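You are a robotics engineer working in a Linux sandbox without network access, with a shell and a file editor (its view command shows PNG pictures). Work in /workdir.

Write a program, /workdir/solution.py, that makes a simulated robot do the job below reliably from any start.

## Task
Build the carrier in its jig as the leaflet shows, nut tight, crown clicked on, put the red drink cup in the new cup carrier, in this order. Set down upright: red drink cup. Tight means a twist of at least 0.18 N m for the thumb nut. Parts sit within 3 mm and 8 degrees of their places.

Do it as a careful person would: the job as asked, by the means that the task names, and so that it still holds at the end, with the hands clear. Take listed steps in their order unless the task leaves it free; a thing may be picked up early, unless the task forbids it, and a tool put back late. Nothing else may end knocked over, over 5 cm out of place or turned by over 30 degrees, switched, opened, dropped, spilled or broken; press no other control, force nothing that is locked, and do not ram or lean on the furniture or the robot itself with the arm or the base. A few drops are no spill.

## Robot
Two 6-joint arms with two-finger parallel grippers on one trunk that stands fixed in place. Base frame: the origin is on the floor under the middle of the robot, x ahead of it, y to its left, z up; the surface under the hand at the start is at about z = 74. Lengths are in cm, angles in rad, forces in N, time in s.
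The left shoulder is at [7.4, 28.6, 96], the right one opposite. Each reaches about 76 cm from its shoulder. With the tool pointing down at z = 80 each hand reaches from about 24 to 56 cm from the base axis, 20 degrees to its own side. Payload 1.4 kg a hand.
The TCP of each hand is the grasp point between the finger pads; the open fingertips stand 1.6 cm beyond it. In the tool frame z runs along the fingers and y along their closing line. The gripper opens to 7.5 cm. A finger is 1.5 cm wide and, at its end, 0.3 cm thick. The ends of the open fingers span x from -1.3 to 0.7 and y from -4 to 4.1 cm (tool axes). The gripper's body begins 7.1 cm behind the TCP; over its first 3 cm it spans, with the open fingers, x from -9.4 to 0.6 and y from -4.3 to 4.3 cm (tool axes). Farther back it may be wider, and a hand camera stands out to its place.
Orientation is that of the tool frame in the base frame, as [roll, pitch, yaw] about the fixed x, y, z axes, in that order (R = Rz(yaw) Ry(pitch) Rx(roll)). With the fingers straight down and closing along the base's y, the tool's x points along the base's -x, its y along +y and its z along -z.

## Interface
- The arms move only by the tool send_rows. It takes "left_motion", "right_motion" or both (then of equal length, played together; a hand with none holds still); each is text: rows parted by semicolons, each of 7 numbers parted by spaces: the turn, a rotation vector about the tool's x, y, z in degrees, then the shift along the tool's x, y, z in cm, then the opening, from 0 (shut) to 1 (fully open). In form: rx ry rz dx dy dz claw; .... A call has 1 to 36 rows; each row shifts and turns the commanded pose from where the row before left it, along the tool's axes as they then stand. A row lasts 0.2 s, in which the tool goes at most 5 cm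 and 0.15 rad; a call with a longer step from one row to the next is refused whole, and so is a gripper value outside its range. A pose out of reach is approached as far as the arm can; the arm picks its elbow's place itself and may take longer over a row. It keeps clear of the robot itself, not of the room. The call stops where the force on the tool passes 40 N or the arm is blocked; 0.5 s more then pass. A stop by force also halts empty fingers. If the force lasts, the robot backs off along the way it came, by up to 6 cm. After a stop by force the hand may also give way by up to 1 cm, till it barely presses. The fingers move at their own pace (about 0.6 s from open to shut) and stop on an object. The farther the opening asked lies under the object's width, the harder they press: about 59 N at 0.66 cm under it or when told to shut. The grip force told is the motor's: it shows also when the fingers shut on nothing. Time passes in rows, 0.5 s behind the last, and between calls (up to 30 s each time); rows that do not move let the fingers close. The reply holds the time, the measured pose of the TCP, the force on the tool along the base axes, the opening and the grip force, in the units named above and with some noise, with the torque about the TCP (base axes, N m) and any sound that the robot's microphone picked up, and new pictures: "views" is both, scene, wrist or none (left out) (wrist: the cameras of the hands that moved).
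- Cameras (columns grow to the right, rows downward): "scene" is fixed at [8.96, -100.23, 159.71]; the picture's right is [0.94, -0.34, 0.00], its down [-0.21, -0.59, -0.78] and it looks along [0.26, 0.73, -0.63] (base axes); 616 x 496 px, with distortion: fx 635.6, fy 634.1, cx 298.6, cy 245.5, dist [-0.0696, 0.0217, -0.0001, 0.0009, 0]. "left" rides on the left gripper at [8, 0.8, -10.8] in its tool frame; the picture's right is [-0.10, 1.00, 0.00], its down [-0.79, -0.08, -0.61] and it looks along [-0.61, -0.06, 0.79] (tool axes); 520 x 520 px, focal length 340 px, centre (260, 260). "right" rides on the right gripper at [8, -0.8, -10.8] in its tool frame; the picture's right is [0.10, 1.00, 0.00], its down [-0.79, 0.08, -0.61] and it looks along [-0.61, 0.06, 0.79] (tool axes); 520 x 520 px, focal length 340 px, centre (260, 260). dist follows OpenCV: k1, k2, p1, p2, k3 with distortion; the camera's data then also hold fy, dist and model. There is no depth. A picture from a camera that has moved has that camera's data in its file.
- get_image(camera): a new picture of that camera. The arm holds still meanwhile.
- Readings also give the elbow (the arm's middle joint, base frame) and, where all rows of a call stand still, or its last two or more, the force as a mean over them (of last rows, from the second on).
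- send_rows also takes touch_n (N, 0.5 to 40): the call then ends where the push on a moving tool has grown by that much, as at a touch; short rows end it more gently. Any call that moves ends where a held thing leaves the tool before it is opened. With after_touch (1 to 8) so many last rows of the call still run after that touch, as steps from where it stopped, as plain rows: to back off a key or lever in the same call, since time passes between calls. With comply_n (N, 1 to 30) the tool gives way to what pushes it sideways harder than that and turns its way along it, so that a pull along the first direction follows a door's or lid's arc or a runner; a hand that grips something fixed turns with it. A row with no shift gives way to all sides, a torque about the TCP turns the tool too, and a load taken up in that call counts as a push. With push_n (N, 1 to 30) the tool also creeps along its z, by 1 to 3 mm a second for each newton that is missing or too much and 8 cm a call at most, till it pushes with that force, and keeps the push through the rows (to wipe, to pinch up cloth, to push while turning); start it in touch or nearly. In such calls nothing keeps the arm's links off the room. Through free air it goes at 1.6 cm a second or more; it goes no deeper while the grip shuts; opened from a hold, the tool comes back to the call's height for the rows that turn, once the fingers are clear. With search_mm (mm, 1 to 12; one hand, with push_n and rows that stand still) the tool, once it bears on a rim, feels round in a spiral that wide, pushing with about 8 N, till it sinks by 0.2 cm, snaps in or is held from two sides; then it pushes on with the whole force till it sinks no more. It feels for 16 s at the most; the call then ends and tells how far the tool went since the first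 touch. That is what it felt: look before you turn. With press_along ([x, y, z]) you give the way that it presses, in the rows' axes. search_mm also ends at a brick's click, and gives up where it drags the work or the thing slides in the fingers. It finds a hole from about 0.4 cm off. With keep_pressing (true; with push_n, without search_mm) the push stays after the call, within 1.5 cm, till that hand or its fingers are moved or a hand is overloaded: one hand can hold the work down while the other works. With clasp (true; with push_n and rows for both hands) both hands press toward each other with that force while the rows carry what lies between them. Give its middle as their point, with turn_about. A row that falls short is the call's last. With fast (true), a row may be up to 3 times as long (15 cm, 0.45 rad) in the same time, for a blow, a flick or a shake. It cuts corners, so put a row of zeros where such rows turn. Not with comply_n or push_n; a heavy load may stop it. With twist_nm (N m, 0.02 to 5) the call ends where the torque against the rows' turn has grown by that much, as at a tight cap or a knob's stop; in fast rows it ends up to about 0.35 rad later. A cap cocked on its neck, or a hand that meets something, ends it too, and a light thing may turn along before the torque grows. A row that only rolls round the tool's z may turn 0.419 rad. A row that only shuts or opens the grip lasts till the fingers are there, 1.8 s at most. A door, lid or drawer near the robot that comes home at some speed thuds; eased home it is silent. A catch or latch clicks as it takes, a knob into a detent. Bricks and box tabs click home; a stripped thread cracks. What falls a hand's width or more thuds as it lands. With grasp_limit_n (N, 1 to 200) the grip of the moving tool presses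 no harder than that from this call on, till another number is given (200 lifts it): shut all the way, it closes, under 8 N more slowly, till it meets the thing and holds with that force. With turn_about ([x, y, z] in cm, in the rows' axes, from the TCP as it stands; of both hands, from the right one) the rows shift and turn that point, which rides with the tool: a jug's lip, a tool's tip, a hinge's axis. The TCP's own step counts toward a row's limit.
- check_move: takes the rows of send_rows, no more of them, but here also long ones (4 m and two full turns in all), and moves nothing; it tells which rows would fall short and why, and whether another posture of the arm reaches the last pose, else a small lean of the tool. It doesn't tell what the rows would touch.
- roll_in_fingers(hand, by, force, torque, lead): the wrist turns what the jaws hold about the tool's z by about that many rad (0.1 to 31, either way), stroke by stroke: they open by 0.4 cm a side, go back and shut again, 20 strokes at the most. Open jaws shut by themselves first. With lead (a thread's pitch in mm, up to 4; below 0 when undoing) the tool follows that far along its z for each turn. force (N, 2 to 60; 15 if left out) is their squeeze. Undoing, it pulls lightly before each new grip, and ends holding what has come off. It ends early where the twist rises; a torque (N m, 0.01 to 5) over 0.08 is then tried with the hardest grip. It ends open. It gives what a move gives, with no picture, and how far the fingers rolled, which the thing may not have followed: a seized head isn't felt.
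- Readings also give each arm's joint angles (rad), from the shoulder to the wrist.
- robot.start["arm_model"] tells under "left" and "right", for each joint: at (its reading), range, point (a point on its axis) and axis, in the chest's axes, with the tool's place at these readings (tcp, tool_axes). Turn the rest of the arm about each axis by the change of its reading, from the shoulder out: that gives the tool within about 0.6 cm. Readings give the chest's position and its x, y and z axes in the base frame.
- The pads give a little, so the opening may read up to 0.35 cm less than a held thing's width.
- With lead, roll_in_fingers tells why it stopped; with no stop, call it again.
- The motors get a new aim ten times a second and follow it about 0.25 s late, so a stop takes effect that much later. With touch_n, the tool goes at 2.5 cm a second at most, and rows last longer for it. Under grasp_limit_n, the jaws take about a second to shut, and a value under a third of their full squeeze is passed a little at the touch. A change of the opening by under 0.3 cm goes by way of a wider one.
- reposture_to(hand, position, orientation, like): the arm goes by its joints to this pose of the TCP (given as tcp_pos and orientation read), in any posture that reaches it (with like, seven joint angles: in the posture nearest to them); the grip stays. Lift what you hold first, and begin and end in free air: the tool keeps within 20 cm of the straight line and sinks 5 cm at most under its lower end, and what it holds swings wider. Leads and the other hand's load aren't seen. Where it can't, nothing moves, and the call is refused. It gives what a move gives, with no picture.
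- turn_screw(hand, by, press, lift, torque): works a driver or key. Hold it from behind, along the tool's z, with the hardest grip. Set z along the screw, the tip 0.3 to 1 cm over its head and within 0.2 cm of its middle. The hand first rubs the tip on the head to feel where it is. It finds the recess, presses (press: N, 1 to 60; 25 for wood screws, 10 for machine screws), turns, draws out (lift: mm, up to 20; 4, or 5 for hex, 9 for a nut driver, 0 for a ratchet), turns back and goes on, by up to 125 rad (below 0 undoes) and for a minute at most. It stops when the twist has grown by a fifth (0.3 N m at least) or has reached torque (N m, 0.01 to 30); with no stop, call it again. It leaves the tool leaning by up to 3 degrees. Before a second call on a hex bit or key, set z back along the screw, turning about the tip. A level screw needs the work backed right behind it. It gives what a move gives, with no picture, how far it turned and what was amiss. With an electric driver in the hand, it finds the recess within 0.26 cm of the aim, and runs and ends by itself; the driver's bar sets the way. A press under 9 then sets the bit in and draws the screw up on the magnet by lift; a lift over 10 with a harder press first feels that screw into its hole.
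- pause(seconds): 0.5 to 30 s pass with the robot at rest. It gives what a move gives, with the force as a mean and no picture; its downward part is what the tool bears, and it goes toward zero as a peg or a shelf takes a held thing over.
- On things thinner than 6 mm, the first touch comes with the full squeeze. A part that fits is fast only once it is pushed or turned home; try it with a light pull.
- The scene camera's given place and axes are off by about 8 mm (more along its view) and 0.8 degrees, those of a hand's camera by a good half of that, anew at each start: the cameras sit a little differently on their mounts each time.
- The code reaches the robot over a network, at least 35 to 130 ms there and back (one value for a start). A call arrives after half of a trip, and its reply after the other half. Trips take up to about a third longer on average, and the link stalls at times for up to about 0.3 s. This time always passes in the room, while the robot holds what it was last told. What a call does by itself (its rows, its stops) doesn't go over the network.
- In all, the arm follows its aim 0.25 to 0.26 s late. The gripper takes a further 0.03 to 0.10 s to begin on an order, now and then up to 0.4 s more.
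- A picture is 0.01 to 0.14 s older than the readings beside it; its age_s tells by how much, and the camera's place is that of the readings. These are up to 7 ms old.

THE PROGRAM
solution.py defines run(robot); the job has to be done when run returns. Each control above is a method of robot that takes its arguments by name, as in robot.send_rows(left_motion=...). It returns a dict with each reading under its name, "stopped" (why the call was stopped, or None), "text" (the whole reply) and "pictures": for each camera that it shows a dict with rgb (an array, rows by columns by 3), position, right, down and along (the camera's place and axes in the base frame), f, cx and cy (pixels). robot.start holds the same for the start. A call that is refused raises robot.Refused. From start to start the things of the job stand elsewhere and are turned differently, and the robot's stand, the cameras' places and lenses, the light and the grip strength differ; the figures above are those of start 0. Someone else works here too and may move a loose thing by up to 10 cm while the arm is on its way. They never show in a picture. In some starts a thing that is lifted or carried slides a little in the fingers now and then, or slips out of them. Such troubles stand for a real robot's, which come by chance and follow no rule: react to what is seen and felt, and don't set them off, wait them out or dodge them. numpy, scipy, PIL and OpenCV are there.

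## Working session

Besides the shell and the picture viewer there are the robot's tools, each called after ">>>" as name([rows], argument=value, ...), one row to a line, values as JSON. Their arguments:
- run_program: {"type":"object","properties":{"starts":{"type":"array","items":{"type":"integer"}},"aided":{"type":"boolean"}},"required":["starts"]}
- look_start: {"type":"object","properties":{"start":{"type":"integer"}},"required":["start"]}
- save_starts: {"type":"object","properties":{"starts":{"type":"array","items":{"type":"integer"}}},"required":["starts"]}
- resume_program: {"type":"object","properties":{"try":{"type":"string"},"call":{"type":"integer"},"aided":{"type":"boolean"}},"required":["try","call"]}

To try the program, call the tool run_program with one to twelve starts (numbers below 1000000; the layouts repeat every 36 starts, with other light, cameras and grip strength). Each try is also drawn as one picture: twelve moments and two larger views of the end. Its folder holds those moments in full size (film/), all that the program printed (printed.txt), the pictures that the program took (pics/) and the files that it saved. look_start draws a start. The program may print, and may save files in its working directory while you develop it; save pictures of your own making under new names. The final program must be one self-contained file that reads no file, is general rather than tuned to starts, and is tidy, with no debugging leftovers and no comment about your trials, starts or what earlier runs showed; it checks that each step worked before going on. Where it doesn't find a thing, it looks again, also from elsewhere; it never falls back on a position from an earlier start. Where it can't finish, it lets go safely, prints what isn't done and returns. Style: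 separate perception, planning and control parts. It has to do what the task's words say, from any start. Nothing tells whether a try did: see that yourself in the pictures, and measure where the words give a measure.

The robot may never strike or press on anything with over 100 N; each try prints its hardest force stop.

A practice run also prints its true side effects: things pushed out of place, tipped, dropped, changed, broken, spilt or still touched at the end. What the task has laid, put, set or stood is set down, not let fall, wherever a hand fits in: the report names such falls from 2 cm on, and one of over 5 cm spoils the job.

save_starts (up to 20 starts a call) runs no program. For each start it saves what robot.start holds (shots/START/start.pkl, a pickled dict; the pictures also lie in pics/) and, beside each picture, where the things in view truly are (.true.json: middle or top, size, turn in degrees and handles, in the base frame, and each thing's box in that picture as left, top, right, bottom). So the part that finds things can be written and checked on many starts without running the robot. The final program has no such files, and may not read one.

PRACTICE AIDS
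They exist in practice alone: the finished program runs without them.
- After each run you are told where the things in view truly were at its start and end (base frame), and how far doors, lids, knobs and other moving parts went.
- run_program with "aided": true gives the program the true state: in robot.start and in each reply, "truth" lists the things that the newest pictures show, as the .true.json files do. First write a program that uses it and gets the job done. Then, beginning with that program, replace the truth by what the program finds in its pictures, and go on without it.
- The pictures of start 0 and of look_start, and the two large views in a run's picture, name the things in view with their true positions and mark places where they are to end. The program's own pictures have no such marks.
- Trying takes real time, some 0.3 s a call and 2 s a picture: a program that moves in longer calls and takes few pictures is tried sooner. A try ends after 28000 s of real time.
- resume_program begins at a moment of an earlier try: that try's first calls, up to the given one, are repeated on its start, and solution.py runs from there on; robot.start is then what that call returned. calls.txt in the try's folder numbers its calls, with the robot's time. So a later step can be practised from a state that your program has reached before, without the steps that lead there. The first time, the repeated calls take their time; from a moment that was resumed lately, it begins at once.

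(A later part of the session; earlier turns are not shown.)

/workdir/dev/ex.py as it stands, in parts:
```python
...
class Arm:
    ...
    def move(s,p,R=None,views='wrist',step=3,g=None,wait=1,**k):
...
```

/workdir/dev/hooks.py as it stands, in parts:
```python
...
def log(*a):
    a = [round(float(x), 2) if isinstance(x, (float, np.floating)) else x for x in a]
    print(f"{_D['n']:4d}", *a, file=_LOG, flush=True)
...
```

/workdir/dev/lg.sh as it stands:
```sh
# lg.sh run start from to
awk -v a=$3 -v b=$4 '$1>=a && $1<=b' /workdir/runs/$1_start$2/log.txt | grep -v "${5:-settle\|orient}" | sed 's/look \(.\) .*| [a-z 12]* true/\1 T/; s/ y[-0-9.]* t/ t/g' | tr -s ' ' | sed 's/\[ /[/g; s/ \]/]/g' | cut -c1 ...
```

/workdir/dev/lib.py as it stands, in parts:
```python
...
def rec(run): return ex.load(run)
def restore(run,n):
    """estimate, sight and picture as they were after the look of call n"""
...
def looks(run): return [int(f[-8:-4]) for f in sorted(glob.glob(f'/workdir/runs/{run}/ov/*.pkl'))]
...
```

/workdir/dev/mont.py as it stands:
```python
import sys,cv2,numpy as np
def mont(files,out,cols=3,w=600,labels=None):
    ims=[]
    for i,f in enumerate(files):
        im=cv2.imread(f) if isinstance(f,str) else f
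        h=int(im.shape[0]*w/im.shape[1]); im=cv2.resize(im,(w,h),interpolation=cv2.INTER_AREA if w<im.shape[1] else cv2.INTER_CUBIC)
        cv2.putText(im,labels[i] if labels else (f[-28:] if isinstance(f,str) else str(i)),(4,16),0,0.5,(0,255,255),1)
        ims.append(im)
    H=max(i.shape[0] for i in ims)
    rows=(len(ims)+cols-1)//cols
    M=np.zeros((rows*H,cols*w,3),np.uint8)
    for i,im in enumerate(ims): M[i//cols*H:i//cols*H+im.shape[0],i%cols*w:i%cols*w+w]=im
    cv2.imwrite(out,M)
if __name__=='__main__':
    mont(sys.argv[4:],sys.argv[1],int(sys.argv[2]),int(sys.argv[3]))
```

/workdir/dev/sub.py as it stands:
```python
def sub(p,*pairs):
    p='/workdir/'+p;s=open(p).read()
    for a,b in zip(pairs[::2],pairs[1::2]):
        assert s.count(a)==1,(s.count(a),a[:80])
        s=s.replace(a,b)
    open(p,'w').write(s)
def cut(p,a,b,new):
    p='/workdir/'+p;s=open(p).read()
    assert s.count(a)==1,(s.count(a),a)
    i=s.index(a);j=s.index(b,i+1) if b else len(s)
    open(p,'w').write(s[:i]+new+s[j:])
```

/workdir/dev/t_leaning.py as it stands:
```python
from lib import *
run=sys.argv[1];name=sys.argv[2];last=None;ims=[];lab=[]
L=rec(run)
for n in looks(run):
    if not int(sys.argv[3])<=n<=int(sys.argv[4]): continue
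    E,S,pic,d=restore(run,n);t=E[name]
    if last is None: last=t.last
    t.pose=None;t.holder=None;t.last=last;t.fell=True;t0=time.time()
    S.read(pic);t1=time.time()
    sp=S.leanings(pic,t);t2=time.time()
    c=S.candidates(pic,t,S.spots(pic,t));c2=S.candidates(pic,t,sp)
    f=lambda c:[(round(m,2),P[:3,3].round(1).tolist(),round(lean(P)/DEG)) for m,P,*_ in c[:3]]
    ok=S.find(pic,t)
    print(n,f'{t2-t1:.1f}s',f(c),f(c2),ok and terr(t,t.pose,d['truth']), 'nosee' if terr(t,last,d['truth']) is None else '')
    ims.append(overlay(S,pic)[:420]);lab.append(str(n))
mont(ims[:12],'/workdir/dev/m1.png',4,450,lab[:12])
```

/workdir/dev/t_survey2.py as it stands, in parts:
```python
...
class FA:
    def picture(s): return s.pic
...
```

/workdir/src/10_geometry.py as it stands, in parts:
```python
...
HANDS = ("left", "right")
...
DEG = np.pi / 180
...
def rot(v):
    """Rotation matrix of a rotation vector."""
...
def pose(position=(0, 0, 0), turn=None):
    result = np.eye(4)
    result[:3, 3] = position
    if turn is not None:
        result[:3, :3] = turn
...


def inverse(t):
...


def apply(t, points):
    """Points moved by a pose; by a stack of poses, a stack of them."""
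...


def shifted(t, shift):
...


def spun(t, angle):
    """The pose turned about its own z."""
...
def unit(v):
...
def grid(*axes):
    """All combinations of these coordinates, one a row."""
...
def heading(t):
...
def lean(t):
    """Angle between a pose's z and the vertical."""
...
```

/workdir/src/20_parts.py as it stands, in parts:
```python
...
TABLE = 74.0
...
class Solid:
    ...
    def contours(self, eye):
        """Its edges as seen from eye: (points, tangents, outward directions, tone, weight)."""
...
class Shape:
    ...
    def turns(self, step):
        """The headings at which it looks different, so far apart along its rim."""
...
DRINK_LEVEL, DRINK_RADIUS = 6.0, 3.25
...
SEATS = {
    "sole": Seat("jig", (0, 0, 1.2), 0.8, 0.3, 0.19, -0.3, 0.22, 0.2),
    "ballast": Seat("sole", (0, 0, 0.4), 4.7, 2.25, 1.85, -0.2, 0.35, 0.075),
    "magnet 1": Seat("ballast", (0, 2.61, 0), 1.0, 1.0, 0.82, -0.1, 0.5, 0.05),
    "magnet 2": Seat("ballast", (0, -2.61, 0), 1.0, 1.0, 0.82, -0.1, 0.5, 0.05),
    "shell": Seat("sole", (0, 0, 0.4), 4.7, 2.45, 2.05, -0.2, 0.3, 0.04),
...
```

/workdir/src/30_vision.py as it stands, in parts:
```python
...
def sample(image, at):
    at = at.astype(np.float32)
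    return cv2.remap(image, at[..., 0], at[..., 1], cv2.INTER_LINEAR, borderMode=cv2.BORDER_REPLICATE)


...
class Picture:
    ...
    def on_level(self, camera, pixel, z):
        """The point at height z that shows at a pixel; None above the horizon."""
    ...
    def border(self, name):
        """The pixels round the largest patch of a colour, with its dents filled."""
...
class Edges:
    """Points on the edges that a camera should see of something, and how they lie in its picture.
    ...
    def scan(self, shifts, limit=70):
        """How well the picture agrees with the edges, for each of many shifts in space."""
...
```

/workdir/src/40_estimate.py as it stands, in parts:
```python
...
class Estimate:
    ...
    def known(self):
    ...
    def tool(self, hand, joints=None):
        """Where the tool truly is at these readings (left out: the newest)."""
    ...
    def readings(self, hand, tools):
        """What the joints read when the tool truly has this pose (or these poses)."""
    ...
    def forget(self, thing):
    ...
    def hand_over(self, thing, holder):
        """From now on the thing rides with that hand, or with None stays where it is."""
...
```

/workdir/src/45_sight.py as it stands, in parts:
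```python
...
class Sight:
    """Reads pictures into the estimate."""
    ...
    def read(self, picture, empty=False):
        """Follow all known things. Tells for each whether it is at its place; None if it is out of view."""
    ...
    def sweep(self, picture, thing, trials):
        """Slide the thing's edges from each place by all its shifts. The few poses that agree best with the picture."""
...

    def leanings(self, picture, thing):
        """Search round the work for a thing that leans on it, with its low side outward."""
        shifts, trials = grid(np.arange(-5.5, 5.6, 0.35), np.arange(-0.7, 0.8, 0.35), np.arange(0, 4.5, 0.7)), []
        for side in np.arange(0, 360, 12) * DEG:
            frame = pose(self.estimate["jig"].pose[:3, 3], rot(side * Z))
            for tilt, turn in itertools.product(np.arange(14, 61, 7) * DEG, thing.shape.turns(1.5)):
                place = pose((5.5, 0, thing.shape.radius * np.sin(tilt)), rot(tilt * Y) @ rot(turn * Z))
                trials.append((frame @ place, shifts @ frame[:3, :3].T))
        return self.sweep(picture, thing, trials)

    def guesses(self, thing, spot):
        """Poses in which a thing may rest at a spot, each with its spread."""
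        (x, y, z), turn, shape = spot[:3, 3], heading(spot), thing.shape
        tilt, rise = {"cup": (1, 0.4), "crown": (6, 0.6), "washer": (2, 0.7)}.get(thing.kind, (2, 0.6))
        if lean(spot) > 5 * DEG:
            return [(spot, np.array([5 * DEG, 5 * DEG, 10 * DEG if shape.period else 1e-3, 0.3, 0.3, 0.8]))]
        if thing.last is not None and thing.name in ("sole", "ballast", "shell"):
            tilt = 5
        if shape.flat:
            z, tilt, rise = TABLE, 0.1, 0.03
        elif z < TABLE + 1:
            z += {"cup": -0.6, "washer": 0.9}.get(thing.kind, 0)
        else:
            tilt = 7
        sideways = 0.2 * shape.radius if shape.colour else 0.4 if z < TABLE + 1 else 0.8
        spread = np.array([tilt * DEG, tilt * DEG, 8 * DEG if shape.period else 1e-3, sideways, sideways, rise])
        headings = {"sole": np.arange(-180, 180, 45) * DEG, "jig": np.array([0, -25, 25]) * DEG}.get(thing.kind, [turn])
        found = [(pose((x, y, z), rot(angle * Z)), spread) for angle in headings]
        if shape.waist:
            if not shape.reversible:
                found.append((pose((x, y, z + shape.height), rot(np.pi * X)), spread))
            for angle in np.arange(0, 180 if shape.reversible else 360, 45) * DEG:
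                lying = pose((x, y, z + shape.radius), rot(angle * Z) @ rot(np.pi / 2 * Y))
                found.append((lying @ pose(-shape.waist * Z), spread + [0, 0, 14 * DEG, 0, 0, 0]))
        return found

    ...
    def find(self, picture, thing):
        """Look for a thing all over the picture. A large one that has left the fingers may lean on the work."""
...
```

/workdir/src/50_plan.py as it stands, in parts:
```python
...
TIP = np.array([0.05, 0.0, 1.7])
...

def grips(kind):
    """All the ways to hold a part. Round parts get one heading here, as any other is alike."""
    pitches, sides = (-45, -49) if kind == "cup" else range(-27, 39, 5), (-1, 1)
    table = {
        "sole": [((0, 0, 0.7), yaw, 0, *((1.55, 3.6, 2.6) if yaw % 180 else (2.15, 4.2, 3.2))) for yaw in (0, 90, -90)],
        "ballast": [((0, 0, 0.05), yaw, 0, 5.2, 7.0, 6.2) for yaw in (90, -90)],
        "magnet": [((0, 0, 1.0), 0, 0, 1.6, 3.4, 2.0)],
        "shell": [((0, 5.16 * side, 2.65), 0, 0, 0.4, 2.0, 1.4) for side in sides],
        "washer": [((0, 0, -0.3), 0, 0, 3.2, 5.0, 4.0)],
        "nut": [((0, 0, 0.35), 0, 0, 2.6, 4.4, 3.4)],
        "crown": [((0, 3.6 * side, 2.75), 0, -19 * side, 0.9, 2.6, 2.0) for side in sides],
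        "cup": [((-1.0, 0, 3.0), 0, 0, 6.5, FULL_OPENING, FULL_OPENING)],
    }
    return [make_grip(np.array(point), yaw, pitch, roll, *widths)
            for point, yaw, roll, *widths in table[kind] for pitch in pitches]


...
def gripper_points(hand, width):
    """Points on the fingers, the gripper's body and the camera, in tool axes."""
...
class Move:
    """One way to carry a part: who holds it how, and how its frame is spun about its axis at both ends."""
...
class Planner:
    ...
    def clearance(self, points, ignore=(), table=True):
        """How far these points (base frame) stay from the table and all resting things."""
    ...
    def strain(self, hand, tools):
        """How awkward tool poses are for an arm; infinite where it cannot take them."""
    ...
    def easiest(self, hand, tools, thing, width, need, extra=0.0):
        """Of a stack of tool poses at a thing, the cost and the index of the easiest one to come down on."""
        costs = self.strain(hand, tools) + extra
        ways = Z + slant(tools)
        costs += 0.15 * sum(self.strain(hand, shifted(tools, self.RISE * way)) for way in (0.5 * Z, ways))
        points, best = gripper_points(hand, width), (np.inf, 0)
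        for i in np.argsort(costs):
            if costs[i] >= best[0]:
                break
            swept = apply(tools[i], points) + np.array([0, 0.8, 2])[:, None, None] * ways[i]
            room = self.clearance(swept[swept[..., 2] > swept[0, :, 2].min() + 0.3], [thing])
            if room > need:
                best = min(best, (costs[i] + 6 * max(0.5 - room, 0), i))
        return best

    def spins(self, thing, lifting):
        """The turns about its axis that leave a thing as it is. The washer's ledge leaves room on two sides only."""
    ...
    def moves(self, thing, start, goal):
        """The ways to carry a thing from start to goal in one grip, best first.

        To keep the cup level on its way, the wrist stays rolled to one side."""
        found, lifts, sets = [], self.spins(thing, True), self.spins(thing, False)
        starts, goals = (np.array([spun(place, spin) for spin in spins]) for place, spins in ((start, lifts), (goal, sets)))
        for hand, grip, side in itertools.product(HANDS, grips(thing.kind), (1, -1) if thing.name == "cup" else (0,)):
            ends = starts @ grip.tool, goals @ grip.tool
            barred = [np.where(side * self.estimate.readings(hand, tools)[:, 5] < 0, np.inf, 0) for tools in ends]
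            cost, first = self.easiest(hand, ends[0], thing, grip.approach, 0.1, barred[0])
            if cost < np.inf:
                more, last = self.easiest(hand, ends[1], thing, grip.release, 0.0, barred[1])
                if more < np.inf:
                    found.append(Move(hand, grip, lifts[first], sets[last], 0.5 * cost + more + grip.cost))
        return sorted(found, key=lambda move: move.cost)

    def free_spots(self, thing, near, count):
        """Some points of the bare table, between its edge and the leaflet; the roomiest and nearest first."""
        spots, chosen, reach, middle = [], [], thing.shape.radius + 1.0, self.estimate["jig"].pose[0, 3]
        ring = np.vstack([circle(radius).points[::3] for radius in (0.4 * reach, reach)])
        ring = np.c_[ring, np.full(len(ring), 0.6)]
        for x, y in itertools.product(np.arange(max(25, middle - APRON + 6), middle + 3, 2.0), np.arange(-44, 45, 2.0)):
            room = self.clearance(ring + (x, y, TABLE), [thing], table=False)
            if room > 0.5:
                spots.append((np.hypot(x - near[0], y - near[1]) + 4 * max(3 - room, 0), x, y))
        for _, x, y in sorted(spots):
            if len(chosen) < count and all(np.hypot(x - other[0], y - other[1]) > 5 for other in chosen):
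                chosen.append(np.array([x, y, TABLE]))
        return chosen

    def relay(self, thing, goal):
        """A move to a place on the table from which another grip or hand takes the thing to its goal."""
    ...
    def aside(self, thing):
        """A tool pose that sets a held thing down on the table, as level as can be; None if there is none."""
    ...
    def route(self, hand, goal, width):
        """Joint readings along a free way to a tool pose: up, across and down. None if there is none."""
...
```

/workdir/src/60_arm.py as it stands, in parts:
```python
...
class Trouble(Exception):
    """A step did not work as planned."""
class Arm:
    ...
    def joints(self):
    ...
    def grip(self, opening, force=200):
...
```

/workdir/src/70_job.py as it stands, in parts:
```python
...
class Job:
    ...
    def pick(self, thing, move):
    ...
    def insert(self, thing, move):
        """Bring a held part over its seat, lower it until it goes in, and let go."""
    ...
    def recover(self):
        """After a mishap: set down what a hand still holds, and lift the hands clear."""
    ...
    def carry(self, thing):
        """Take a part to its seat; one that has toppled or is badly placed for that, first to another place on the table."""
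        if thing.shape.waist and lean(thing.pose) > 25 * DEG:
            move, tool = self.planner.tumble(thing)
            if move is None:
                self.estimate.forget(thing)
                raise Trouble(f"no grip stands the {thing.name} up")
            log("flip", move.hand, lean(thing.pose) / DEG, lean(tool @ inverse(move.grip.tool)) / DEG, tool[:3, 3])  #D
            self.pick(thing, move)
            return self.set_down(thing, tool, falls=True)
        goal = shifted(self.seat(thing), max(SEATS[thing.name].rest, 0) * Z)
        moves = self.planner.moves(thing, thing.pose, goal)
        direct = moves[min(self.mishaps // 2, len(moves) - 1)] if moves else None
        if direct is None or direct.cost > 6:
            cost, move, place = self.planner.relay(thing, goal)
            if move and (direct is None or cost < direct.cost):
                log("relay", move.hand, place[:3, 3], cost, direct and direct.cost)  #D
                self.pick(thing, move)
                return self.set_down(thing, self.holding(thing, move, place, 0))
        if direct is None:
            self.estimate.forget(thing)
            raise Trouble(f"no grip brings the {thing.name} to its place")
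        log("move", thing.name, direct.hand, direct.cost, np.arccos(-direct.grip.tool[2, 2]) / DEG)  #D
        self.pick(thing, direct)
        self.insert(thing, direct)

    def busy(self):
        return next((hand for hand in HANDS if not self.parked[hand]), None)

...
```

```bash
cd /workdir/dev; cat > t_leaning3.py <<'EOF'
from lib import *
import lib
run='030_start19';name='crown';last=restore(run,590)[0][name].last
for n in (602,604,616,618,640,642,664,674):
    E,S,pic,d=restore(run,n);t=E[name];t.pose=None;t.last=last;t.fell=True;S.read(pic)
    T=E['jig'].pose[:3,3]+[7.88,-3.3,3.16]
    F=[]
    def sw(picture,thing,trials):
        camera=E.camera(picture.hand)
        for place,shifts in trials:
            eye = apply(inverse(place), camera[:3, 3])
            edges = Edges(picture, camera, [c for s in thing.shape.solids for c in s.contours(eye)], place, masked=False)
            if edges.share > 0.4:
                score = edges.scan(shifts, 48) * edges.share ** 0.5
                F.append((score.max(), shifted(place, shifts[score.argmax()])))
        return Sight.sweep(S,picture,thing,trials)
    S.sweep=sw;sp=S.leanings(pic,t);F.sort(key=lambda e:-e[0])
    f=lambda P:f"({(P[:3,3]-T).round(1).tolist()} {lean(P)/DEG:.0f})"
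    near=[(i,round(s,2),f(P)) for i,(s,P) in enumerate(F) if np.linalg.norm(P[:3,3]-T)<2.5][:3]
    print(n,round(F[0][0],2),[f(P) for P in sp],near)
EOF
python3 t_leaning3.py 2>&1 | sed 's/np.float64//g;s/np.float32//g'
```

```text
602 0.73 ['([-7.4, 2.3, 0.9] 56)', '([-8.5, -2.6, 3.0] 56)', '([-7.3, 3.8, 3.7] 56)', '([-2.9, 0.6, 1.6] 56)'] [(208, (0.37), '([-1.7, 0.9, 0.9] 56)')]
604 0.68 ['([-4.6, 1.8, 0.5] 49)', '([-7.0, 1.7, 0.9] 56)', '([-7.3, 3.6, 3.3] 49)', '([-5.4, 3.6, 0.9] 56)'] []
616 0.72 ['([-6.4, 3.7, 0.5] 49)', '([-6.7, 2.0, 1.6] 56)', '([-8.5, -2.6, 3.0] 56)', '([-4.4, 4.1, 0.9] 56)'] []
618 0.61 ['([-0.4, 0.3, 0.1] 42)', '([-6.6, 2.7, 2.6] 49)', '([-4.9, 4.6, 0.5] 49)', '([-9.0, -4.3, 0.9] 56)'] [(19, (0.57), '([-0.4, 0.3, 0.1] 42)')]
640 0.69 ['([-5.7, 3.1, 3.0] 56)', '([-8.5, -2.3, 3.0] 56)', '([-2.7, 0.4, 0.9] 56)', '([-7.2, 2.0, 0.5] 49)'] [(184, (0.42), '([-1.3, -0.0, 1.5] 42)')]
642 0.7 ['([-4.9, 2.0, 0.9] 56)', '([-6.5, 3.0, 2.6] 49)', '([-1.2, 1.1, 0.5] 49)', '([-5.0, 4.6, 0.5] 49)'] [(176, (0.38), '([-1.2, 1.1, 0.5] 49)')]
664 0.74 ['([-5.1, 1.7, 0.9] 56)', '([-7.3, 3.8, 2.6] 49)', '([-7.8, -3.0, 1.6] 56)', '([-1.7, 0.9, 1.2] 49)'] [(186, (0.42), '([-1.7, 0.9, 1.2] 49)'), (187, (0.42), '([-0.7, 0.5, 0.8] 42)')]
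674 0.73 ['([-6.2, 1.8, 0.9] 56)', '([-5.4, 3.3, 0.9] 56)', '([-8.5, -2.6, 3.0] 56)', '([-2.9, 0.6, 1.6] 56)'] []
```

```bash
cd /workdir; python3 - <<'EOF'
import sys; sys.path.insert(0,'dev')
from sub import *
P='src/45_sight.py'
cut(P,'    def leanings(self','    def guesses(','''    def leanings(self, picture, thing):
        """Search round the work for a thing that leans on it: its low side outward, and both sides borne."""
        jig, shape, trials = self.estimate["jig"], thing.shape, []
        rims = np.vstack([apply(other.pose, other.shape.points) for other in self.estimate.known() if other.built] + [[jig.pose[:3, 3]]])
        radii = np.arange(0, 20, 0.1)
        reach = np.hypot(*(rims - jig.pose[:3, 3])[:, :2].T)
        profile = np.where(reach > radii[:, None], rims[:, 2] - TABLE, 0).max(1).clip(jig.shape.height * (radii < 8))
        disc = grid(*[np.linspace(-1, 1, 21)] * 2, 0)
        disc = disc[np.linalg.norm(disc, axis=1) <= 1] * shape.radius
        for tilt in np.arange(12, 61, 6) * DEG:
            under = disc @ rot(tilt * Y).T
            shifts = grid(np.arange(0, 12, 0.3), np.arange(-0.7, 0.8, 0.35), 0)
            rises = np.interp(np.linalg.norm((shifts[:, None] + under)[..., :2], axis=2), radii, profile) - under[:, 2]
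            shifts[:, 2] = rises.max(1)
            shifts = shifts[abs(rises[:, disc[:, 0] > 0].max(1) - rises[:, disc[:, 0] < 0].max(1)) < 1.4]
            for side, turn in itertools.product(np.arange(0, 360, 10) * DEG, shape.turns(1.5)) if len(shifts) else ():
                frame, middle = pose(jig.pose[:3, 3], rot(side * Z)), np.median(shifts, axis=0)
                trials.append((frame @ pose(middle, rot(tilt * Y) @ rot(turn * Z)), (shifts - middle) @ frame[:3, :3].T))
        return self.sweep(picture, thing, trials)

''')
EOF
cd dev; python3 t_leaning.py 030_start19 crown 586 690 2>&1 | sed 's/np.float64//g' | cut -c1-260; python3 t_leaning3.py 2>&1 | sed 's/np.float64//g;s/np.float32//g'
```

```text
590 0.6s [] [((0.92), [51.8, 11.7, 77.0], 39)] [-0.62  0.14 -0.    0.   -0.13] 
592 0.7s [] [((0.71), [50.6, 11.4, 77.6], 42), ((0.67), [51.0, 12.3, 77.7], 41)] False 
596 0.7s [] [((0.94), [51.8, 11.8, 77.1], 39)] [-0.71  0.17  0.12  0.    0.09] 
598 0.7s [] [((0.79), [51.6, 11.8, 77.2], 39), ((0.74), [50.7, 11.7, 77.7], 40)] [-0.9   0.23  0.18  0.    0.34] 
602 0.9s [] [((0.95), [51.9, 11.7, 77.0], 39)] [-0.61  0.12 -0.    0.   -0.06] 
604 0.8s [] [((0.75), [51.3, 11.9, 77.5], 40)] False 
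608 0.7s [] [((0.91), [51.6, 11.8, 77.3], 39)] [-0.83  0.23  0.28  0.    0.29] 
610 0.6s [] [((0.89), [50.3, 12.2, 77.9], 44)] [-1.8   0.61  0.81  0.    3.4 ] 
612 0.7s [] [((0.79), [51.7, 11.8, 77.3], 37), ((0.79), [51.5, 11.9, 77.2], 39)] [-0.84  0.2   0.33  0.   -1.94] 
616 0.7s [] [((0.93), [51.8, 11.7, 77.1], 39)] [-0.71  0.15  0.14  0.    0.15] 
618 0.7s [] [((0.86), [51.7, 11.8, 77.3], 37), ((0.82), [51.5, 11.9, 77.2], 40), ((0.77), [50.3, 11.4, 77.8], 41)] [-0.83  0.18  0.29  0.   -1.79] 
622 0.7s [] [((0.89), [51.7, 11.8, 77.2], 39)] [-0.75  0.18  0.19  0.    0.18] 
624 0.7s [] [((0.85), [51.4, 11.8, 77.3], 40), ((0.82), [51.5, 11.8, 77.2], 39)] [-1.08  0.21  0.29  0.    0.76] 
628 0.7s [] [((0.95), [51.7, 11.8, 77.2], 39)] [-0.78  0.19  0.24  0.    0.13] 
630 0.4s [] [((0.85), [52.0, 11.6, 77.2], 35)] [-0.63  0.09  0.3   0.   -4.24] 
634 0.6s [] [((0.91), [51.7, 11.8, 77.2], 39)] [-0.81  0.18  0.24  0.    0.37] 
636 0.4s [] [((0.98), [51.7, 11.8, 77.2], 38), ((0.91), [51.7, 11.8, 77.2], 38)] [-0.85  0.17  0.25  0.   -1.22] 
640 0.4s [] [((0.97), [51.8, 11.7, 77.2], 39)] [-0.75  0.17  0.2   0.    0.25] 
642 0.5s [] [((0.8), [50.8, 11.9, 77.6], 43)] [-1.34  0.26  0.31  0.    4.46] 
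647 0.5s [] [((0.69), [44.5, 21.4, 78.1], 50)] False 
651 0.6s [] [((0.83), [52.1, 11.8, 76.7], 38), ((0.69), [43.7, 21.5, 78.0], 50)] [-0.37  0.17 -0.25  0.   -0.78] 
656 0.6s [] [((0.94), [51.7, 11.7, 77.2], 39)] [-0.78  0.15  0.19  0.    0.12] 
659 0.6s [] [((0.96), [51.3, 11.5, 77.3], 39), ((0.72), [50.7, 12.7, 78.0], 41)] [-1.17 -0.12  0.31  0.   -0.05] 
664 0.6s [] [((0.86), [51.8, 11.7, 77.1], 39)] [-0.69  0.08  0.06  0.    0.04] 
666 0.5s [] [((0.87), [50.3, 12.2, 77.9], 44)] [-1.73  0.53  0.72  0.    3.45] 
669 0.5s [] [((0.68), [51.1, 11.2, 77.3], 42)] False 
674 0.5s [] [((0.97), [51.8, 11.7, 77.1], 39)] [-0.69  0.07  0.11  0.    0.07] 
677 0.6s [] [((0.88), [51.9, 11.7, 77.0], 39)] [-0.58  0.1  -0.03  0.   -0.15] 
602 0.78 ['([0.3, -0.4, -0.3] 36)', '([-2.2, 1.2, 1.3] 60)', '([-8.2, -3.0, 1.1] 60)', '([-9.8, -3.4, 0.8] 54)'] [(59, (0.46), '([0.3, -0.4, -0.3] 36)'), (69, (0.43), '([-0.3, -0.3, 0.1] 42)'), (77, (0.41), '([0.3, -0.4, 0.1] 42)')]
604 0.69 ['([-1.6, -0.3, 0.5] 48)', '([-1.6, 1.4, 1.0] 48)', '([-9.6, -2.5, 1.2] 54)', '([-5.8, 0.8, 3.4] 30)'] [(26, (0.43), '([-1.6, -0.3, 0.5] 48)'), (29, (0.4), '([-1.0, -0.3, 0.1] 42)'), (41, (0.37), '([-1.6, 1.4, 1.0] 48)')]
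616 0.77 ['([0.3, -0.4, -0.3] 36)', '([-8.1, -2.1, 2.6] 60)', '([-2.4, 0.9, 1.3] 60)', '([-7.2, -3.6, 0.8] 54)'] [(60, (0.44), '([0.3, -0.4, -0.3] 36)'), (61, (0.44), '([0.0, -0.4, -0.2] 36)'), (63, (0.44), '([-0.3, -0.3, 0.1] 42)')]
618 0.56 ['([-1.6, -0.3, 0.8] 42)', '([-0.7, 1.1, 0.4] 42)', '([0.1, -0.9, -0.3] 36)', '([-9.5, -2.2, 2.1] 60)'] [(10, (0.5), '([-1.6, -0.3, 0.8] 42)'), (18, (0.44), '([-0.7, 1.1, 0.4] 42)'), (22, (0.4), '([0.1, -0.9, -0.3] 36)')]
640 0.74 ['([-8.2, -3.6, 1.1] 60)', '([-0.3, -0.3, 0.1] 42)', '([-8.7, -1.4, 3.3] 60)', '([-2.6, -0.2, 0.8] 54)'] [(54, (0.43), '([-0.3, -0.3, 0.1] 42)'), (59, (0.42), '([0.3, -0.4, -0.3] 36)'), (76, (0.38), '([-0.4, 0.2, 0.1] 42)')]
642 0.61 ['([-1.4, 0.9, 0.6] 48)', '([-8.7, 8.0, 3.3] 60)', '([-8.6, 9.6, 0.8] 54)', '([-9.7, -3.7, 1.0] 36)'] [(32, (0.44), '([-1.4, 0.9, 0.6] 48)'), (43, (0.37), '([-1.6, 0.3, 0.8] 54)'), (56, (0.32), '([-1.7, 0.2, 0.8] 54)')]
664 0.73 ['([-8.6, -3.6, 1.1] 60)', '([-2.0, 0.3, 0.8] 54)', '([-0.6, -0.9, 0.1] 42)', '([-8.8, -1.7, 2.9] 60)'] [(58, (0.41), '([-2.0, 0.3, 0.8] 54)'), (62, (0.4), '([-0.6, -0.9, 0.1] 42)'), (75, (0.37), '([0.3, -0.4, -0.3] 36)')]
674 0.77 ['([0.0, -0.4, -0.2] 36)', '([-8.6, -3.6, 1.1] 60)', '([-8.1, -2.1, 2.6] 60)', '([-2.5, 0.6, 1.3] 60)'] [(68, (0.41), '([0.0, -0.4, -0.2] 36)'), (73, (0.4), '([0.3, -0.4, -0.3] 36)'), (76, (0.4), '([-0.3, -0.3, 0.1] 42)')]
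```

```bash
cd /workdir; python3 - <<'EOF'
import sys; sys.path.insert(0,'dev')
from sub import *
sub('src/50_plan.py','''        """Of a stack of tool poses at a thing, the cost and the index of the easiest one to come down on."""''',
'''        """Of a stack of tool poses, the cost and the index of the easiest one to come down on; thing is no obstacle."""''',
'''            cost, first = self.easiest(hand, ends[0], thing, grip.approach, 0.1, barred[0])
''','''            cost, first = self.easiest(hand, ends[0], thing if lean(start) < 15 * DEG else None, grip.approach, 0.1, barred[0])
''')
EOF
cd dev; cat why.py; python3 - <<'EOF'
from lib import *
run='030_start19';name='crown';last=restore(run,590)[0][name].last
E,S,pic,d=restore(run,616);t=E[name];t.pose=None;t.last=last;t.fell=True;S.read(pic);S.find(pic,t)
P=Planner(E);goal=E['shell'].pose@pose(SEATS['crown'].offset);t0=time.time()
ms=P.moves(t,t.pose,goal);print(time.time()-t0,len(ms))
for m in ms[:8]:
    T=spun(t.pose,m.lift_spin)@m.grip.tool;G=spun(goal,m.set_spin)@m.grip.tool
    print(m.hand,round(m.cost,1),apply(T,TIP)-t.pose[:3,3],'z',T[:3,2],'y',T[:3,1],'set z',G[:3,2])
print(P.relay(t,goal))
EOF
python3 why.py 030_14:224:ballast
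```

```text
from lib import *
ims=[];lab=[]
for a in sys.argv[1:]:
    run,n,name=a.split(':');r,s=run.split('_');run=f'{r}_start{s}';n=int(n);E,S,pic,d=restore(run,n);t=E[name.replace('_',' ')]
    if t.pose is None: t.pose=t.last
    rows,root,fit=S.match(pic,t);o='None' if fit is None else f'sup {fit.support:.2f} share {fit.share:.2f} surp {fit.surprise:.0f}'
    ims.append(zoomed(S,pic,t,pad=1.8));lab.append(a)
    E.loosen(t,[1.5*DEG]*3+[.2]*3);rows,root,fit=S.match(pic,t);print(a,o,'| wide','None' if fit is None else f'sup {fit.support:.2f} surp {fit.surprise:.0f} {fit.twist[3:]}')
mont(ims,'/workdir/dev/m1.png',min(4,len(ims)),400,lab)
0.11875724792480469 0
(inf, None, None)
030_14:224:ballast None | wide None
```

```bash
cd /workdir/dev; python3 - <<'EOF'
from lib import *
run='030_start19';name='crown';last=restore(run,590)[0][name].last
E,S,pic,d=restore(run,616);t=E[name];t.pose=None;t.last=last;t.fell=True;S.read(pic);S.find(pic,t)
P=Planner(E);goal=E['shell'].pose@pose(SEATS['crown'].offset)
sp=P.spins(t,True);out=[]
for hand in HANDS:
  for g in grips('crown'):
    T=np.array([spun(t.pose,s)@g.tool for s in sp]);c=P.strain(hand,T)
    pts=gripper_points(hand,g.approach)
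    for i in np.where(np.isfinite(c))[0]:
        sw=apply(T[i],pts)+np.array([0,.8,2])[:,None,None]*Z;sw=sw[sw[...,2]>sw[0,:,2].min()+.3]
        ax=apply(T[i],pts)+np.array([0,.8,2])[:,None,None]*t.pose[:3,2];ax=ax[ax[...,2]>ax[0,:,2].min()+.3]
        out.append((c[i],hand,round(g.cost,1),(apply(T[i],TIP)-t.pose[:3,3]).round(1),T[i][:3,2].round(2),round(P.clearance(sw,[t]),2),round(P.clearance(sw),2),round(P.clearance(ax),2),P.strain(hand,shifted(T[i],6*Z)).round(1)))
out.sort(key=lambda o:o[0]);print(len(out))
for o in out[:25]: print(*o)
E,S,pic,d=restore('030_start14',224);t=E['ballast'];t.pose=t.last
print([(k,x.pose[:3,3],round(heading(x.pose)/DEG)) for k,x in E.things.items() if x.pose is not None])
print([(x['name'],x['centre'],x['yaw']) for x in rec('030_start14')[226][2]['truth']])
EOF
```

```text
11
1.3698595938310143 left 3.0 [-1.1 -2.8  3.4] [-0.02 -0.13 -0.99] 2.68 0.68 0.68 inf
1.4147024069531438 left 3.0 [0.8 2.4 3.8] [ 0.12  0.24 -0.96] 2.12 0.54 0.54 inf
1.5447789894450692 left 3.0 [1.3 2.6 3.5] [ 0.1   0.13 -0.99] 2.75 0.54 0.54 inf
1.5718132940884797 left 3.0 [-1.3 -2.3  3.7] [-0.09 -0.22 -0.97] 2.08 0.54 0.54 inf
1.7039339043428137 left 1.8 [-1.4 -1.7  4. ] [-0.21 -0.11 -0.97] 1.78 0.2 0.2 inf
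2.162128894944005 left 3.0 [0.3 2.  4. ] [ 0.12  0.35 -0.93] 1.81 0.54 0.54 inf
2.2102478585446828 left 1.8 [-0.1  1.6  4.2] [-0.04  0.35 -0.94] 2.06 0.2 0.2 inf
2.308231388322205 right 1.8 [ 0.3 -4.1  1.9] [-0.04  0.4  -0.92] 3.62 0.2 0.2 inf
2.419490207075353 left 3.0 [-0.9 -3.3  3. ] [ 0.04 -0.03 -1.  ] 3.45 0.68 0.68 inf
2.5109745077660097 right 3.0 [-1.3 -0.5  4.3] [-0.09  0.78 -0.62] 1.98 0.31 0.31 inf
3.419395129115078 right 3.0 [-1.4 -1.1  4.2] [-0.17  0.82 -0.55] 1.75 0.31 0.31 inf
[('jig', array([49.74,  5.28, 74.03]), 0), ('sole', array([49.66,  5.33, 75.24]), 0), ('shell', array([52.4 , 21.3 , 75.19]), -1), ('crown', array([ 57.93, -18.97,  75.2 ]), 0), ('cup', array([ 63.13, -38.22,  74.01]), 0), ('magnet 1', array([40.49, 25.84, 75.19]), 0), ('magnet 2', array([31.72, 30.69, 74.03]), 0), ('washer', array([ 46.45, -13.59,  76.  ]), -1), ('nut', array([32.56,  6.08, 74.  ]), -1), ('sole board', array([48.35, 27.48, 73.53]), 83), ('crown board', array([ 52.79, -18.15,  73.96]), -9)]Traceback (most recent call last):
  File "<stdin>", line 18, in <module>
KeyError: 'centre'
```

```bash
cd /workdir; python3 - <<'EOF'
import sys; sys.path.insert(0,'dev')
from sub import *
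sub('src/50_plan.py','''def grips(kind):
    """All the ways to hold a part. Round parts get one heading here, as any other is alike."""
    pitches, sides = (-45, -49) if kind == "cup" else range(-27, 39, 5), (-1, 1)
''','''def grips(kind, pitches=range(-27, 39, 5)):
    """All the ways to hold a part. Round parts get one heading here, as any other is alike."""
    pitches, sides = (-45, -49) if kind == "cup" else pitches, (-1, 1)
''','''    def free_spots(self''','''    def any_grip(self, thing):
        """The easiest way to take up a thing that leans or is hemmed in, however it is then held. None if there is none."""
        spins, found = self.spins(thing, True), []
        starts = np.array([spun(thing.pose, spin) for spin in spins])
        for hand, grip in itertools.product(HANDS, grips(thing.kind, range(-47, 64, 5))):
            cost, first = self.easiest(hand, starts @ grip.tool, None, grip.approach, 0.0)
            if cost < np.inf:
                found.append(Move(hand, grip, spins[first], 0.0, cost + grip.cost))
        return min(found, key=lambda move: move.cost, default=None)

    def free_spots(self''')
EOF
cd dev; python3 - <<'EOF'
from lib import *
run='030_start19';name='crown';last=restore(run,590)[0][name].last
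E,S,pic,d=restore(run,616);t=E[name];t.pose=None;t.last=last;t.fell=True;S.read(pic);S.find(pic,t)
P=Planner(E);m=P.any_grip(t)
T=spun(t.pose,m.lift_spin)@m.grip.tool
print(m.hand,round(m.cost,1),m.grip.cost,apply(T,TIP)-t.pose[:3,3],'z',T[:3,2],'y',T[:3,1])
E.joints[m.hand]=E.readings(m.hand,shifted(T,2.5*Z));t.pose=shifted(t.pose,2.5*Z);E.hand_over(t,m.hand)
A=P.aside(t);print(A, lean(A@t.pose)/DEG, P.route(m.hand,shifted(A,3*Z),1) is not None)
E,S,pic,d=restore('030_start14',224);t=E['ballast'];t.pose=t.last;P=Planner(E)
print(t.pose[:3,3],heading(t.pose)/DEG,lean(t.pose)/DEG,[(x['name'],x['centre'],x['yaw']) for x in rec('030_start14')[0][2]['truth'] if 'centre' in x and ('ball' in x['name'] or 'sole p' in x['name'])])
goal=E['sole'].pose@pose(SEATS['ballast'].offset)
print(len(P.moves(t,t.pose,goal)),P.any_grip(t) is not None)
b=E['sole board'];b.pose=pose((47.9,28.2,74),rot(-6*DEG*Z));print(len(P.moves(t,t.pose,goal)))
EOF
```

```text
left 4.5 3.8202479338842976 [-0.87 -3.25  3.03] z [ 0.09 -0.1  -0.99] y [0.82 0.57 0.02]
[[ -0.08   0.89   0.44  33.29]
 [  0.79   0.33  -0.53 -22.46]
 [ -0.61   0.31  -0.73  78.24]
 [  0.     0.     0.     1.  ]] 2.9768669632071894 TrueTraceback (most recent call last):
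  File "<stdin>", line 10, in <module>
TypeError: 'NoneType' object is not subscriptable
```

```bash
cd /workdir/dev; python3 - <<'EOF'
from lib import *
E,S,pic,d=restore('030_start14',224);t=E['ballast'];P=Planner(E)
print(t.pose[:3,3],heading(t.pose)/DEG,lean(t.pose)/DEG,[(x['name'],x['centre'],x['yaw']) for x in rec('030_start14')[0][2]['truth'] if 'centre' in x and ('ball' in x['name'] or 'sole p' in x['name'])])
goal=E['sole'].pose@pose(SEATS['ballast'].offset)
print(len(P.moves(t,t.pose,goal)),P.any_grip(t) is not None)
b=E['sole board'];b.pose=pose((47.9,28.2,74),rot(-6*DEG*Z));print(len(P.moves(t,t.pose,goal)))
EOF
bash lg.sh 030 14 222 240 | cut -c1-140
```

```text
[41.1  35.84 75.2 ] -5.746289339182073 0.0293928753756271 [('ballast weight', [41.0, 35.5, 75.7], -96.0), ('sole parts board', [47.8, 28.2, 74.6], -96.0)]
0 True
24
 224 l T [0.7 0. 3.8] t0 est [0.72 0.06 3.76] t0.2
 224 seated? sole [-0.83 0.47 0.1] 0.35 0.05
 224 ===== ballast clock 344 real 478
 224 seated? ballast [-83.28 305.85 -4.53] 0.09 6.2
 224 seated? ballast [-83.28 305.85 -4.53] 0.09 6.2
 224 TROUBLE no grip brings the ballast to its place
 228 l T [-8.5 30.5 1.7] t0 est [-8.62 30.5 1.66] t0.3
 228 seated? ballast [-82.57 305.38 -4.57] 0.39 6.11
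 228 seated? ballast [-82.57 305.38 -4.57] 0.39 6.11
 228 TROUBLE no grip brings the ballast to its place
 232 l T [-8.5 30.5 1.7] t0 est [-8.64 30.49 1.66] t0.3
 232 seated? ballast [-82.63 305.36 -4.59] 0.41 6.01
 232 seated? ballast [-82.63 305.36 -4.59] 0.41 6.01
 232 move ballast left 1.05 3.0
 234 l T [-8.5 30.5 1.7] t0 est [-8.66 30.52 1.67] t0.2
 236 lost magnet 2
 236 l T [-8.5 30.5 1.7] t0 est [-8.66 30.52 1.67] t0.1
 238 l T [-8.5 30.5 1.7] t0 est [-8.66 30.52 1.67] t0.1
```

```bash
cd /workdir; python3 - <<'EOF'
import sys; sys.path.insert(0,'dev')
from sub import *
sub('src/70_job.py','''        if direct is None:
            self.estimate.forget(thing)
            raise Trouble(f"no grip brings the {thing.name} to its place")
''','''        if direct is None:
            move = self.planner.any_grip(thing)
            if move is None:
                self.estimate.forget(thing)
                raise Trouble(f"no grip takes the {thing.name}")
            log("relay any", move.hand, move.cost)  #D
            self.pick(thing, move)
            return self.recover()
''')
EOF
cd dev; for s in 15 7 2 16; do n=$(grep "===== over cup" ../runs/030_start$s/log.txt | head -1 | awk '{print $1}'); echo "# $s"; bash lg.sh 030 $s $n $((n+40)) | cut -c1-100; done; cat t_cuprel.py
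```

```text
# 15
 658 r T [0.2 -0.3 12.3] t4 est [0.16 -0.24 12.27] t1.7
 658 ===== over cup clock 1132 real 1610
 662 creep [-0.89 -1.49 -3.57]
 667 creep [-1.12 -0.79 0.69]
 667 hover [-1.12 -0.79 13.19] [-5.4 -0.6 -1.2]
 669 r T [0.2 0. 11.2] t3 est [0.07 0.02 11.2] t0.1
 669 pressed [1.06 -0.86 2.45] [-0.1 -0.8 0.1]
 671 r T [0.2 0.1 11.1] t3 est [0.13 0.12 11.08] t0.3
 671 pressed [2.79 0.46 1.29] [0.4 -0.5 0.6]
 675 r T [0.3 0.1 11.] t0 est [0.24 0.09 11.09] t0.3
 675 seated? cup [2.95 -0.79 1.41] 0.27 0.0
 677 r T [0.3 0.1 11.] t0 est [0.27 0.09 10.99] t0.2
 677 seated? cup [3.43 -0.68 0.18] 0.08 0.0
 677 END clock 1165 real 1650
# 7
 654 r T [-0.4 0.2 11.9] t2 est [-0.26 -0.19 11.75] t2.0
 654 ===== over cup clock 1172 real 1610
 658 creep [-1.55 -4.24 -3.04]
 663 creep [-0.2 -1.54 -3.09]
 663 hover [-0.2 -1.54 9.41] [-0.6 -0.8 -0.6]
 665 r T [-0.1 0.2 11.] t1 est [-0.06 0.09 11.09] t0.9
 665 pressed [-1.45 1.08 1.4] [-0.5 -1.1 1.]
 667 r T [0.1 0.3 11.] t0 est [0.14 0.18 11.06] t0.2
 667 pressed [0.77 2.69 1.12] [1.9 4.5 -2.4]
 671 r T [0. 0.4 11.] t0 est [0.01 0.4 11.18] t0.7
 671 seated? cup [-0.92 3.38 2.17] 0.64 0.0
 673 r T [0. 0.4 11.] t0 est [0.06 0.37 10.98] t0.4
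 673 seated? cup [-0.46 3.3 0.11] 0.21 0.0
 673 END clock 1206 real 1647
# 2
 736 r T [-0.2 0. 12.2] t7 est [-0.2 0.1 12.24] t1.8
 736 ===== over cup clock 1254 real 1878
 740 creep [-0.84 0.56 -4.07]
 740 hover [-0.84 0.56 8.43] [-6.5 -2.1 -1.6]
 742 r T [0. -0.1 11.2] t5 est [-0.06 0.08 11.25] t0.6
 742 pressed [-1.76 -0.4 3.78] [-0.1 -0.5 1.1]
 744 r T [0. -0.1 11.1] t4 est [-0.02 0.1 11.21] t1.0
 744 pressed [-1.48 -0.11 3.31] [0.7 -0.2 2.7]
 748 r T [0.1 -0.2 11.] t0 est [0.07 -0.16 10.89] t0.6
 748 seated? cup [-1.32 -2.24 0.14] 0.45 0.0
 750 r T [0.1 -0.2 11.] t0 est [0.12 -0.17 10.89] t0.4
 750 seated? cup [-0.79 -2.47 0.08] 0.22 0.0
 750 END clock 1280 real 1933
# 16
 737 r T [-0.3 -0.2 12.] t1 est [-0.33 -0.27 11.97] t1.3
 737 ===== over cup clock 1240 real 1671
 741 creep [-0.96 1.46 0.34]
 746 creep [-1.32 -0.14 -0.17]
 746 hover [-1.32 -0.14 12.33] [-0.6 1.2 0.6]
 748 r T [-0.1 0. 11.] t0 est [-0.07 -0.02 10.9] t0.3
 748 pressed [-0.06 -0.14 -0.49] [-0.4 0.8 0.]
 750 r T [0. 0. 11.] t0 est [-0.02 -0.11 10.88] t0.1
 750 pressed [0.55 -0.41 -0.67] [2.2 3.3 -1.8]
 753 TROUBLE row 2 (row 2: joint 4 at its end (1 is at the shoulder); short by 0.6 cm and 0.0 rad)
 755 seated? cup [0.68 -0.09 -0.66] 0.09 0.0
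 755 seated? cup [0.68 -0.09 -0.66] 0.09 0.0
 758 r T [-0.1 0.4 11.] t0 est [-0.21 0.33 11.14] t1.9
 758 seated? cup [-1.84 3.24 1.88] 1.92 0.0
 758 END clock 1274 real 1726
from t_plan import *
for s in map(int,sys.argv[1:]):
    E=world(s);P=Planner(E);J=E['jig'].pose
    for name in list(SEATS)[:-1]:
        if E[name].pose is not None: E[name].pose=pose((*J[:2,3],seat_height(name)),J[:3,:3]);E[name].built=True
    t=E['cup'];goal=pose((*J[:2,3],seat_height('cup')))
    print(s,'jig',J[:2,3].round(),'cup',t.pose[:2,3].round(),'boards',[E[n].pose[:2,3].round() for n in('crown board','sole board') if E[n].pose is not None])
    def el(m,a,b): return '%s%.1f(%.2f %.2f)'%(m.hand[0],m.cost,E.readings(m.hand,spun(a,m.lift_spin)@m.grip.tool)[2],E.readings(m.hand,spun(b,m.set_spin)@m.grip.tool)[2])
    o=''
    spots=P.free_spots(t,(36,goal[1,3]/2+t.pose[1,3]/4),10)+[np.r_[x,y,75.2] for x,y in [E['crown board'].pose[:2,3]+[dx,0] for dx in(-8,-3)]]
    for sp in spots:
        pl=pose(sp);a=P.moves(t,t.pose,pl);b=a and P.moves(t,pl,goal)
        o+=f' {sp[:2].round()}'+(f' {el(a[0],t.pose,pl)} {el(b[0],pl,goal)};' if b else '-')
    print('   ',o,flush=True)
```

```bash
cd /workdir/dev; cat > t_cuptilt.py <<'EOF'
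from lib import *
import re
for d in sorted(glob.glob('/workdir/runs/030_start*')):
    run=d.split('/')[-1];t=open(d+'/log.txt').read()
    m=re.search(r'(\d+) +===== cup',t)
    if not m: continue
    L=rec(run);o=[];ref=None
    for n in looks(run):
        if n<=int(m[1]): continue
        E,S,pic,dd=restore(run,n);c=E['cup']
        if not c.holder:
            if c.pose is not None: pre=c.pose.copy()
            ref=None;continue
        x=[x for x in dd['truth'] if x['name']=='red drink cup'][0];T=E.tool(c.holder)
        # raw measurement
        place,camera=E.place(c),E.camera(pic.hand);middle,eye=apply(place,DRINK_LEVEL*Z),camera[:3,3]
        pts=np.array([pic.on_level(camera,p,middle[2]) for p in pic.border('drink')])[:,:2]
        ce=np.linalg.lstsq(np.c_[2*pts,np.ones(len(pts))],(pts**2).sum(1),rcond=None)[0][:2];r=np.linalg.norm(pts-ce,axis=1)
        seen=apply(inverse(T),eye+(np.r_[ce,middle[2]]-eye)*DRINK_RADIUS/r.mean())
        if ref is None: ref=(seen,T[:3,:3].T@Z,dd['clock']);o.append(f'\n   w{dd[c.holder+"_width"]} tip{apply(inverse(place)@T,TIP)[2]:.1f}/{np.hypot(*apply(inverse(place)@T,TIP)[:2]):.1f}')
        up=ref[1];fw=unit(np.cross(Y,up));fw*=np.sign(fw[2]);s=seen-ref[0];rig=np.arccos(np.clip((T[:3,:3]@up)[2],-1,1))/DEG
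        o.append(f"[{dd['clock']-ref[2]:.0f}s t{x['tilt']} rig{rig:.0f} f{s@fw*10:.1f} u{s@up*10:.1f}]")
    print(run,*o)
EOF
python3 t_cuptilt.py
```

```text
030_start12 
   w6.51 tip3.0/0.9 [0s t0 rig0 f0.0 u0.0] [3s t0 rig0 f-0.1 u0.1] [14s t5 rig2 f1.4 u-1.6] [17s t5 rig2 f1.3 u-2.0] [32s t3 rig0 f1.1 u-1.8] [34s t3 rig0 f1.1 u-1.7]
030_start13 
   w6.35 tip2.8/0.9 [0s t0 rig0 f0.0 u0.0] [3s t3 rig3 f0.0 u-0.1] [13s t2 rig2 f-0.2 u0.2] [17s t1 rig1 f-0.2 u-0.3] [37s t1 rig1 f-0.1 u-0.6] [40s t0 rig1 f0.1 u-0.6]
030_start14 
   w6.57 tip3.0/0.8 [0s t0 rig0 f0.0 u0.0] [3s t3 rig3 f0.1 u-0.2] [14s t2 rig3 f-0.8 u-0.4] [17s t3 rig2 f-0.8 u-0.4] [38s t2 rig0 f-0.3 u-0.5] [40s t1 rig1 f-0.2 u-0.4]
030_start15 
   w6.29 tip2.7/0.3 [0s t0 rig0 f0.0 u0.0] [3s t3 rig3 f-0.0 u0.2] [14s t2 rig2 f-1.4 u-0.6] [17s t4 rig2 f-1.3 u-0.6] [31s t3 rig0 f-1.3 u-0.5] [34s t3 rig0 f-1.3 u-0.5]
030_start16 
   w6.35 tip2.8/0.9 [0s t0 rig0 f0.0 u0.0] [3s t2 rig2 f-0.0 u-0.1] [14s t1 rig1 f-0.1 u-0.2] [18s t1 rig1 f-0.1 u-0.6] [32s t0 rig1 f-0.1 u-0.6] [34s t0 rig0 f-0.1 u-0.7]
030_start17 
   w6.24 tip2.3/0.7 [0s t0 rig0 f0.0 u0.0] [3s t2 rig2 f0.0 u-0.1] [13s t1 rig1 f-0.1 u0.1] [16s t2 rig2 f-0.2 u-0.6] [24s t1 rig1 f-0.1 u-0.6] [27s t1 rig1 f0.1 u-0.7]
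030_start2 
   w6.5 tip2.9/1.1 [0s t0 rig0 f0.0 u0.0] [3s t0 rig0 f0.1 u-0.7] [12s t8 rig3 f1.3 u0.0] [14s t7 rig2 f1.3 u0.3] [22s t5 rig1 f1.6 u-1.7] [25s t4 rig1 f1.6 u-1.5]
030_start20 
   w6.35 tip2.4/0.8 [0s t0 rig0 f0.0 u0.0] [3s t0 rig0 f0.0 u-0.1] [14s t2 rig2 f-0.3 u0.2] [17s t0 rig1 f-0.4 u-0.2] [31s t1 rig1 f-0.2 u-0.5] [34s t0 rig0 f-0.1 u-0.0]
030_start21 
   w6.46 tip2.8/0.9 [0s t0 rig0 f0.0 u0.0] [3s t1 rig1 f0.0 u-0.3] [13s t3 rig3 f0.4 u-0.9] [16s t2 rig2 f0.3 u-1.1] [36s t1 rig1 f0.2 u-0.7] [39s t1 rig0 f0.2 u-0.7]
030_start7 
   w6.56 tip3.3/1.3 [0s t0 rig0 f0.0 u0.0] [3s t1 rig2 f-0.0 u-0.1] [13s t2 rig2 f-0.2 u-0.0] [16s t2 rig2 f-0.2 u-0.7] [31s t1 rig1 f-0.1 u-0.7] [34s t0 rig0 f-0.1 u-0.6]
030_start8 
   w6.57 tip2.9/0.7 [0s t0 rig0 f0.0 u0.0] [3s t3 rig3 f0.0 u-0.1] [14s t1 rig2 f-0.4 u0.1] 
   w6.57 tip3.4/0.6 [0s t0 rig0 f0.0 u0.0] [3s t3 rig3 f0.0 u-0.1] [9s t2 rig3 f-0.3 u0.1] [12s t1 rig1 f-0.2 u-0.1] [26s t1 rig1 f-0.2 u-0.5] [30s t1 rig1 f-0.2 u-0.3]
```

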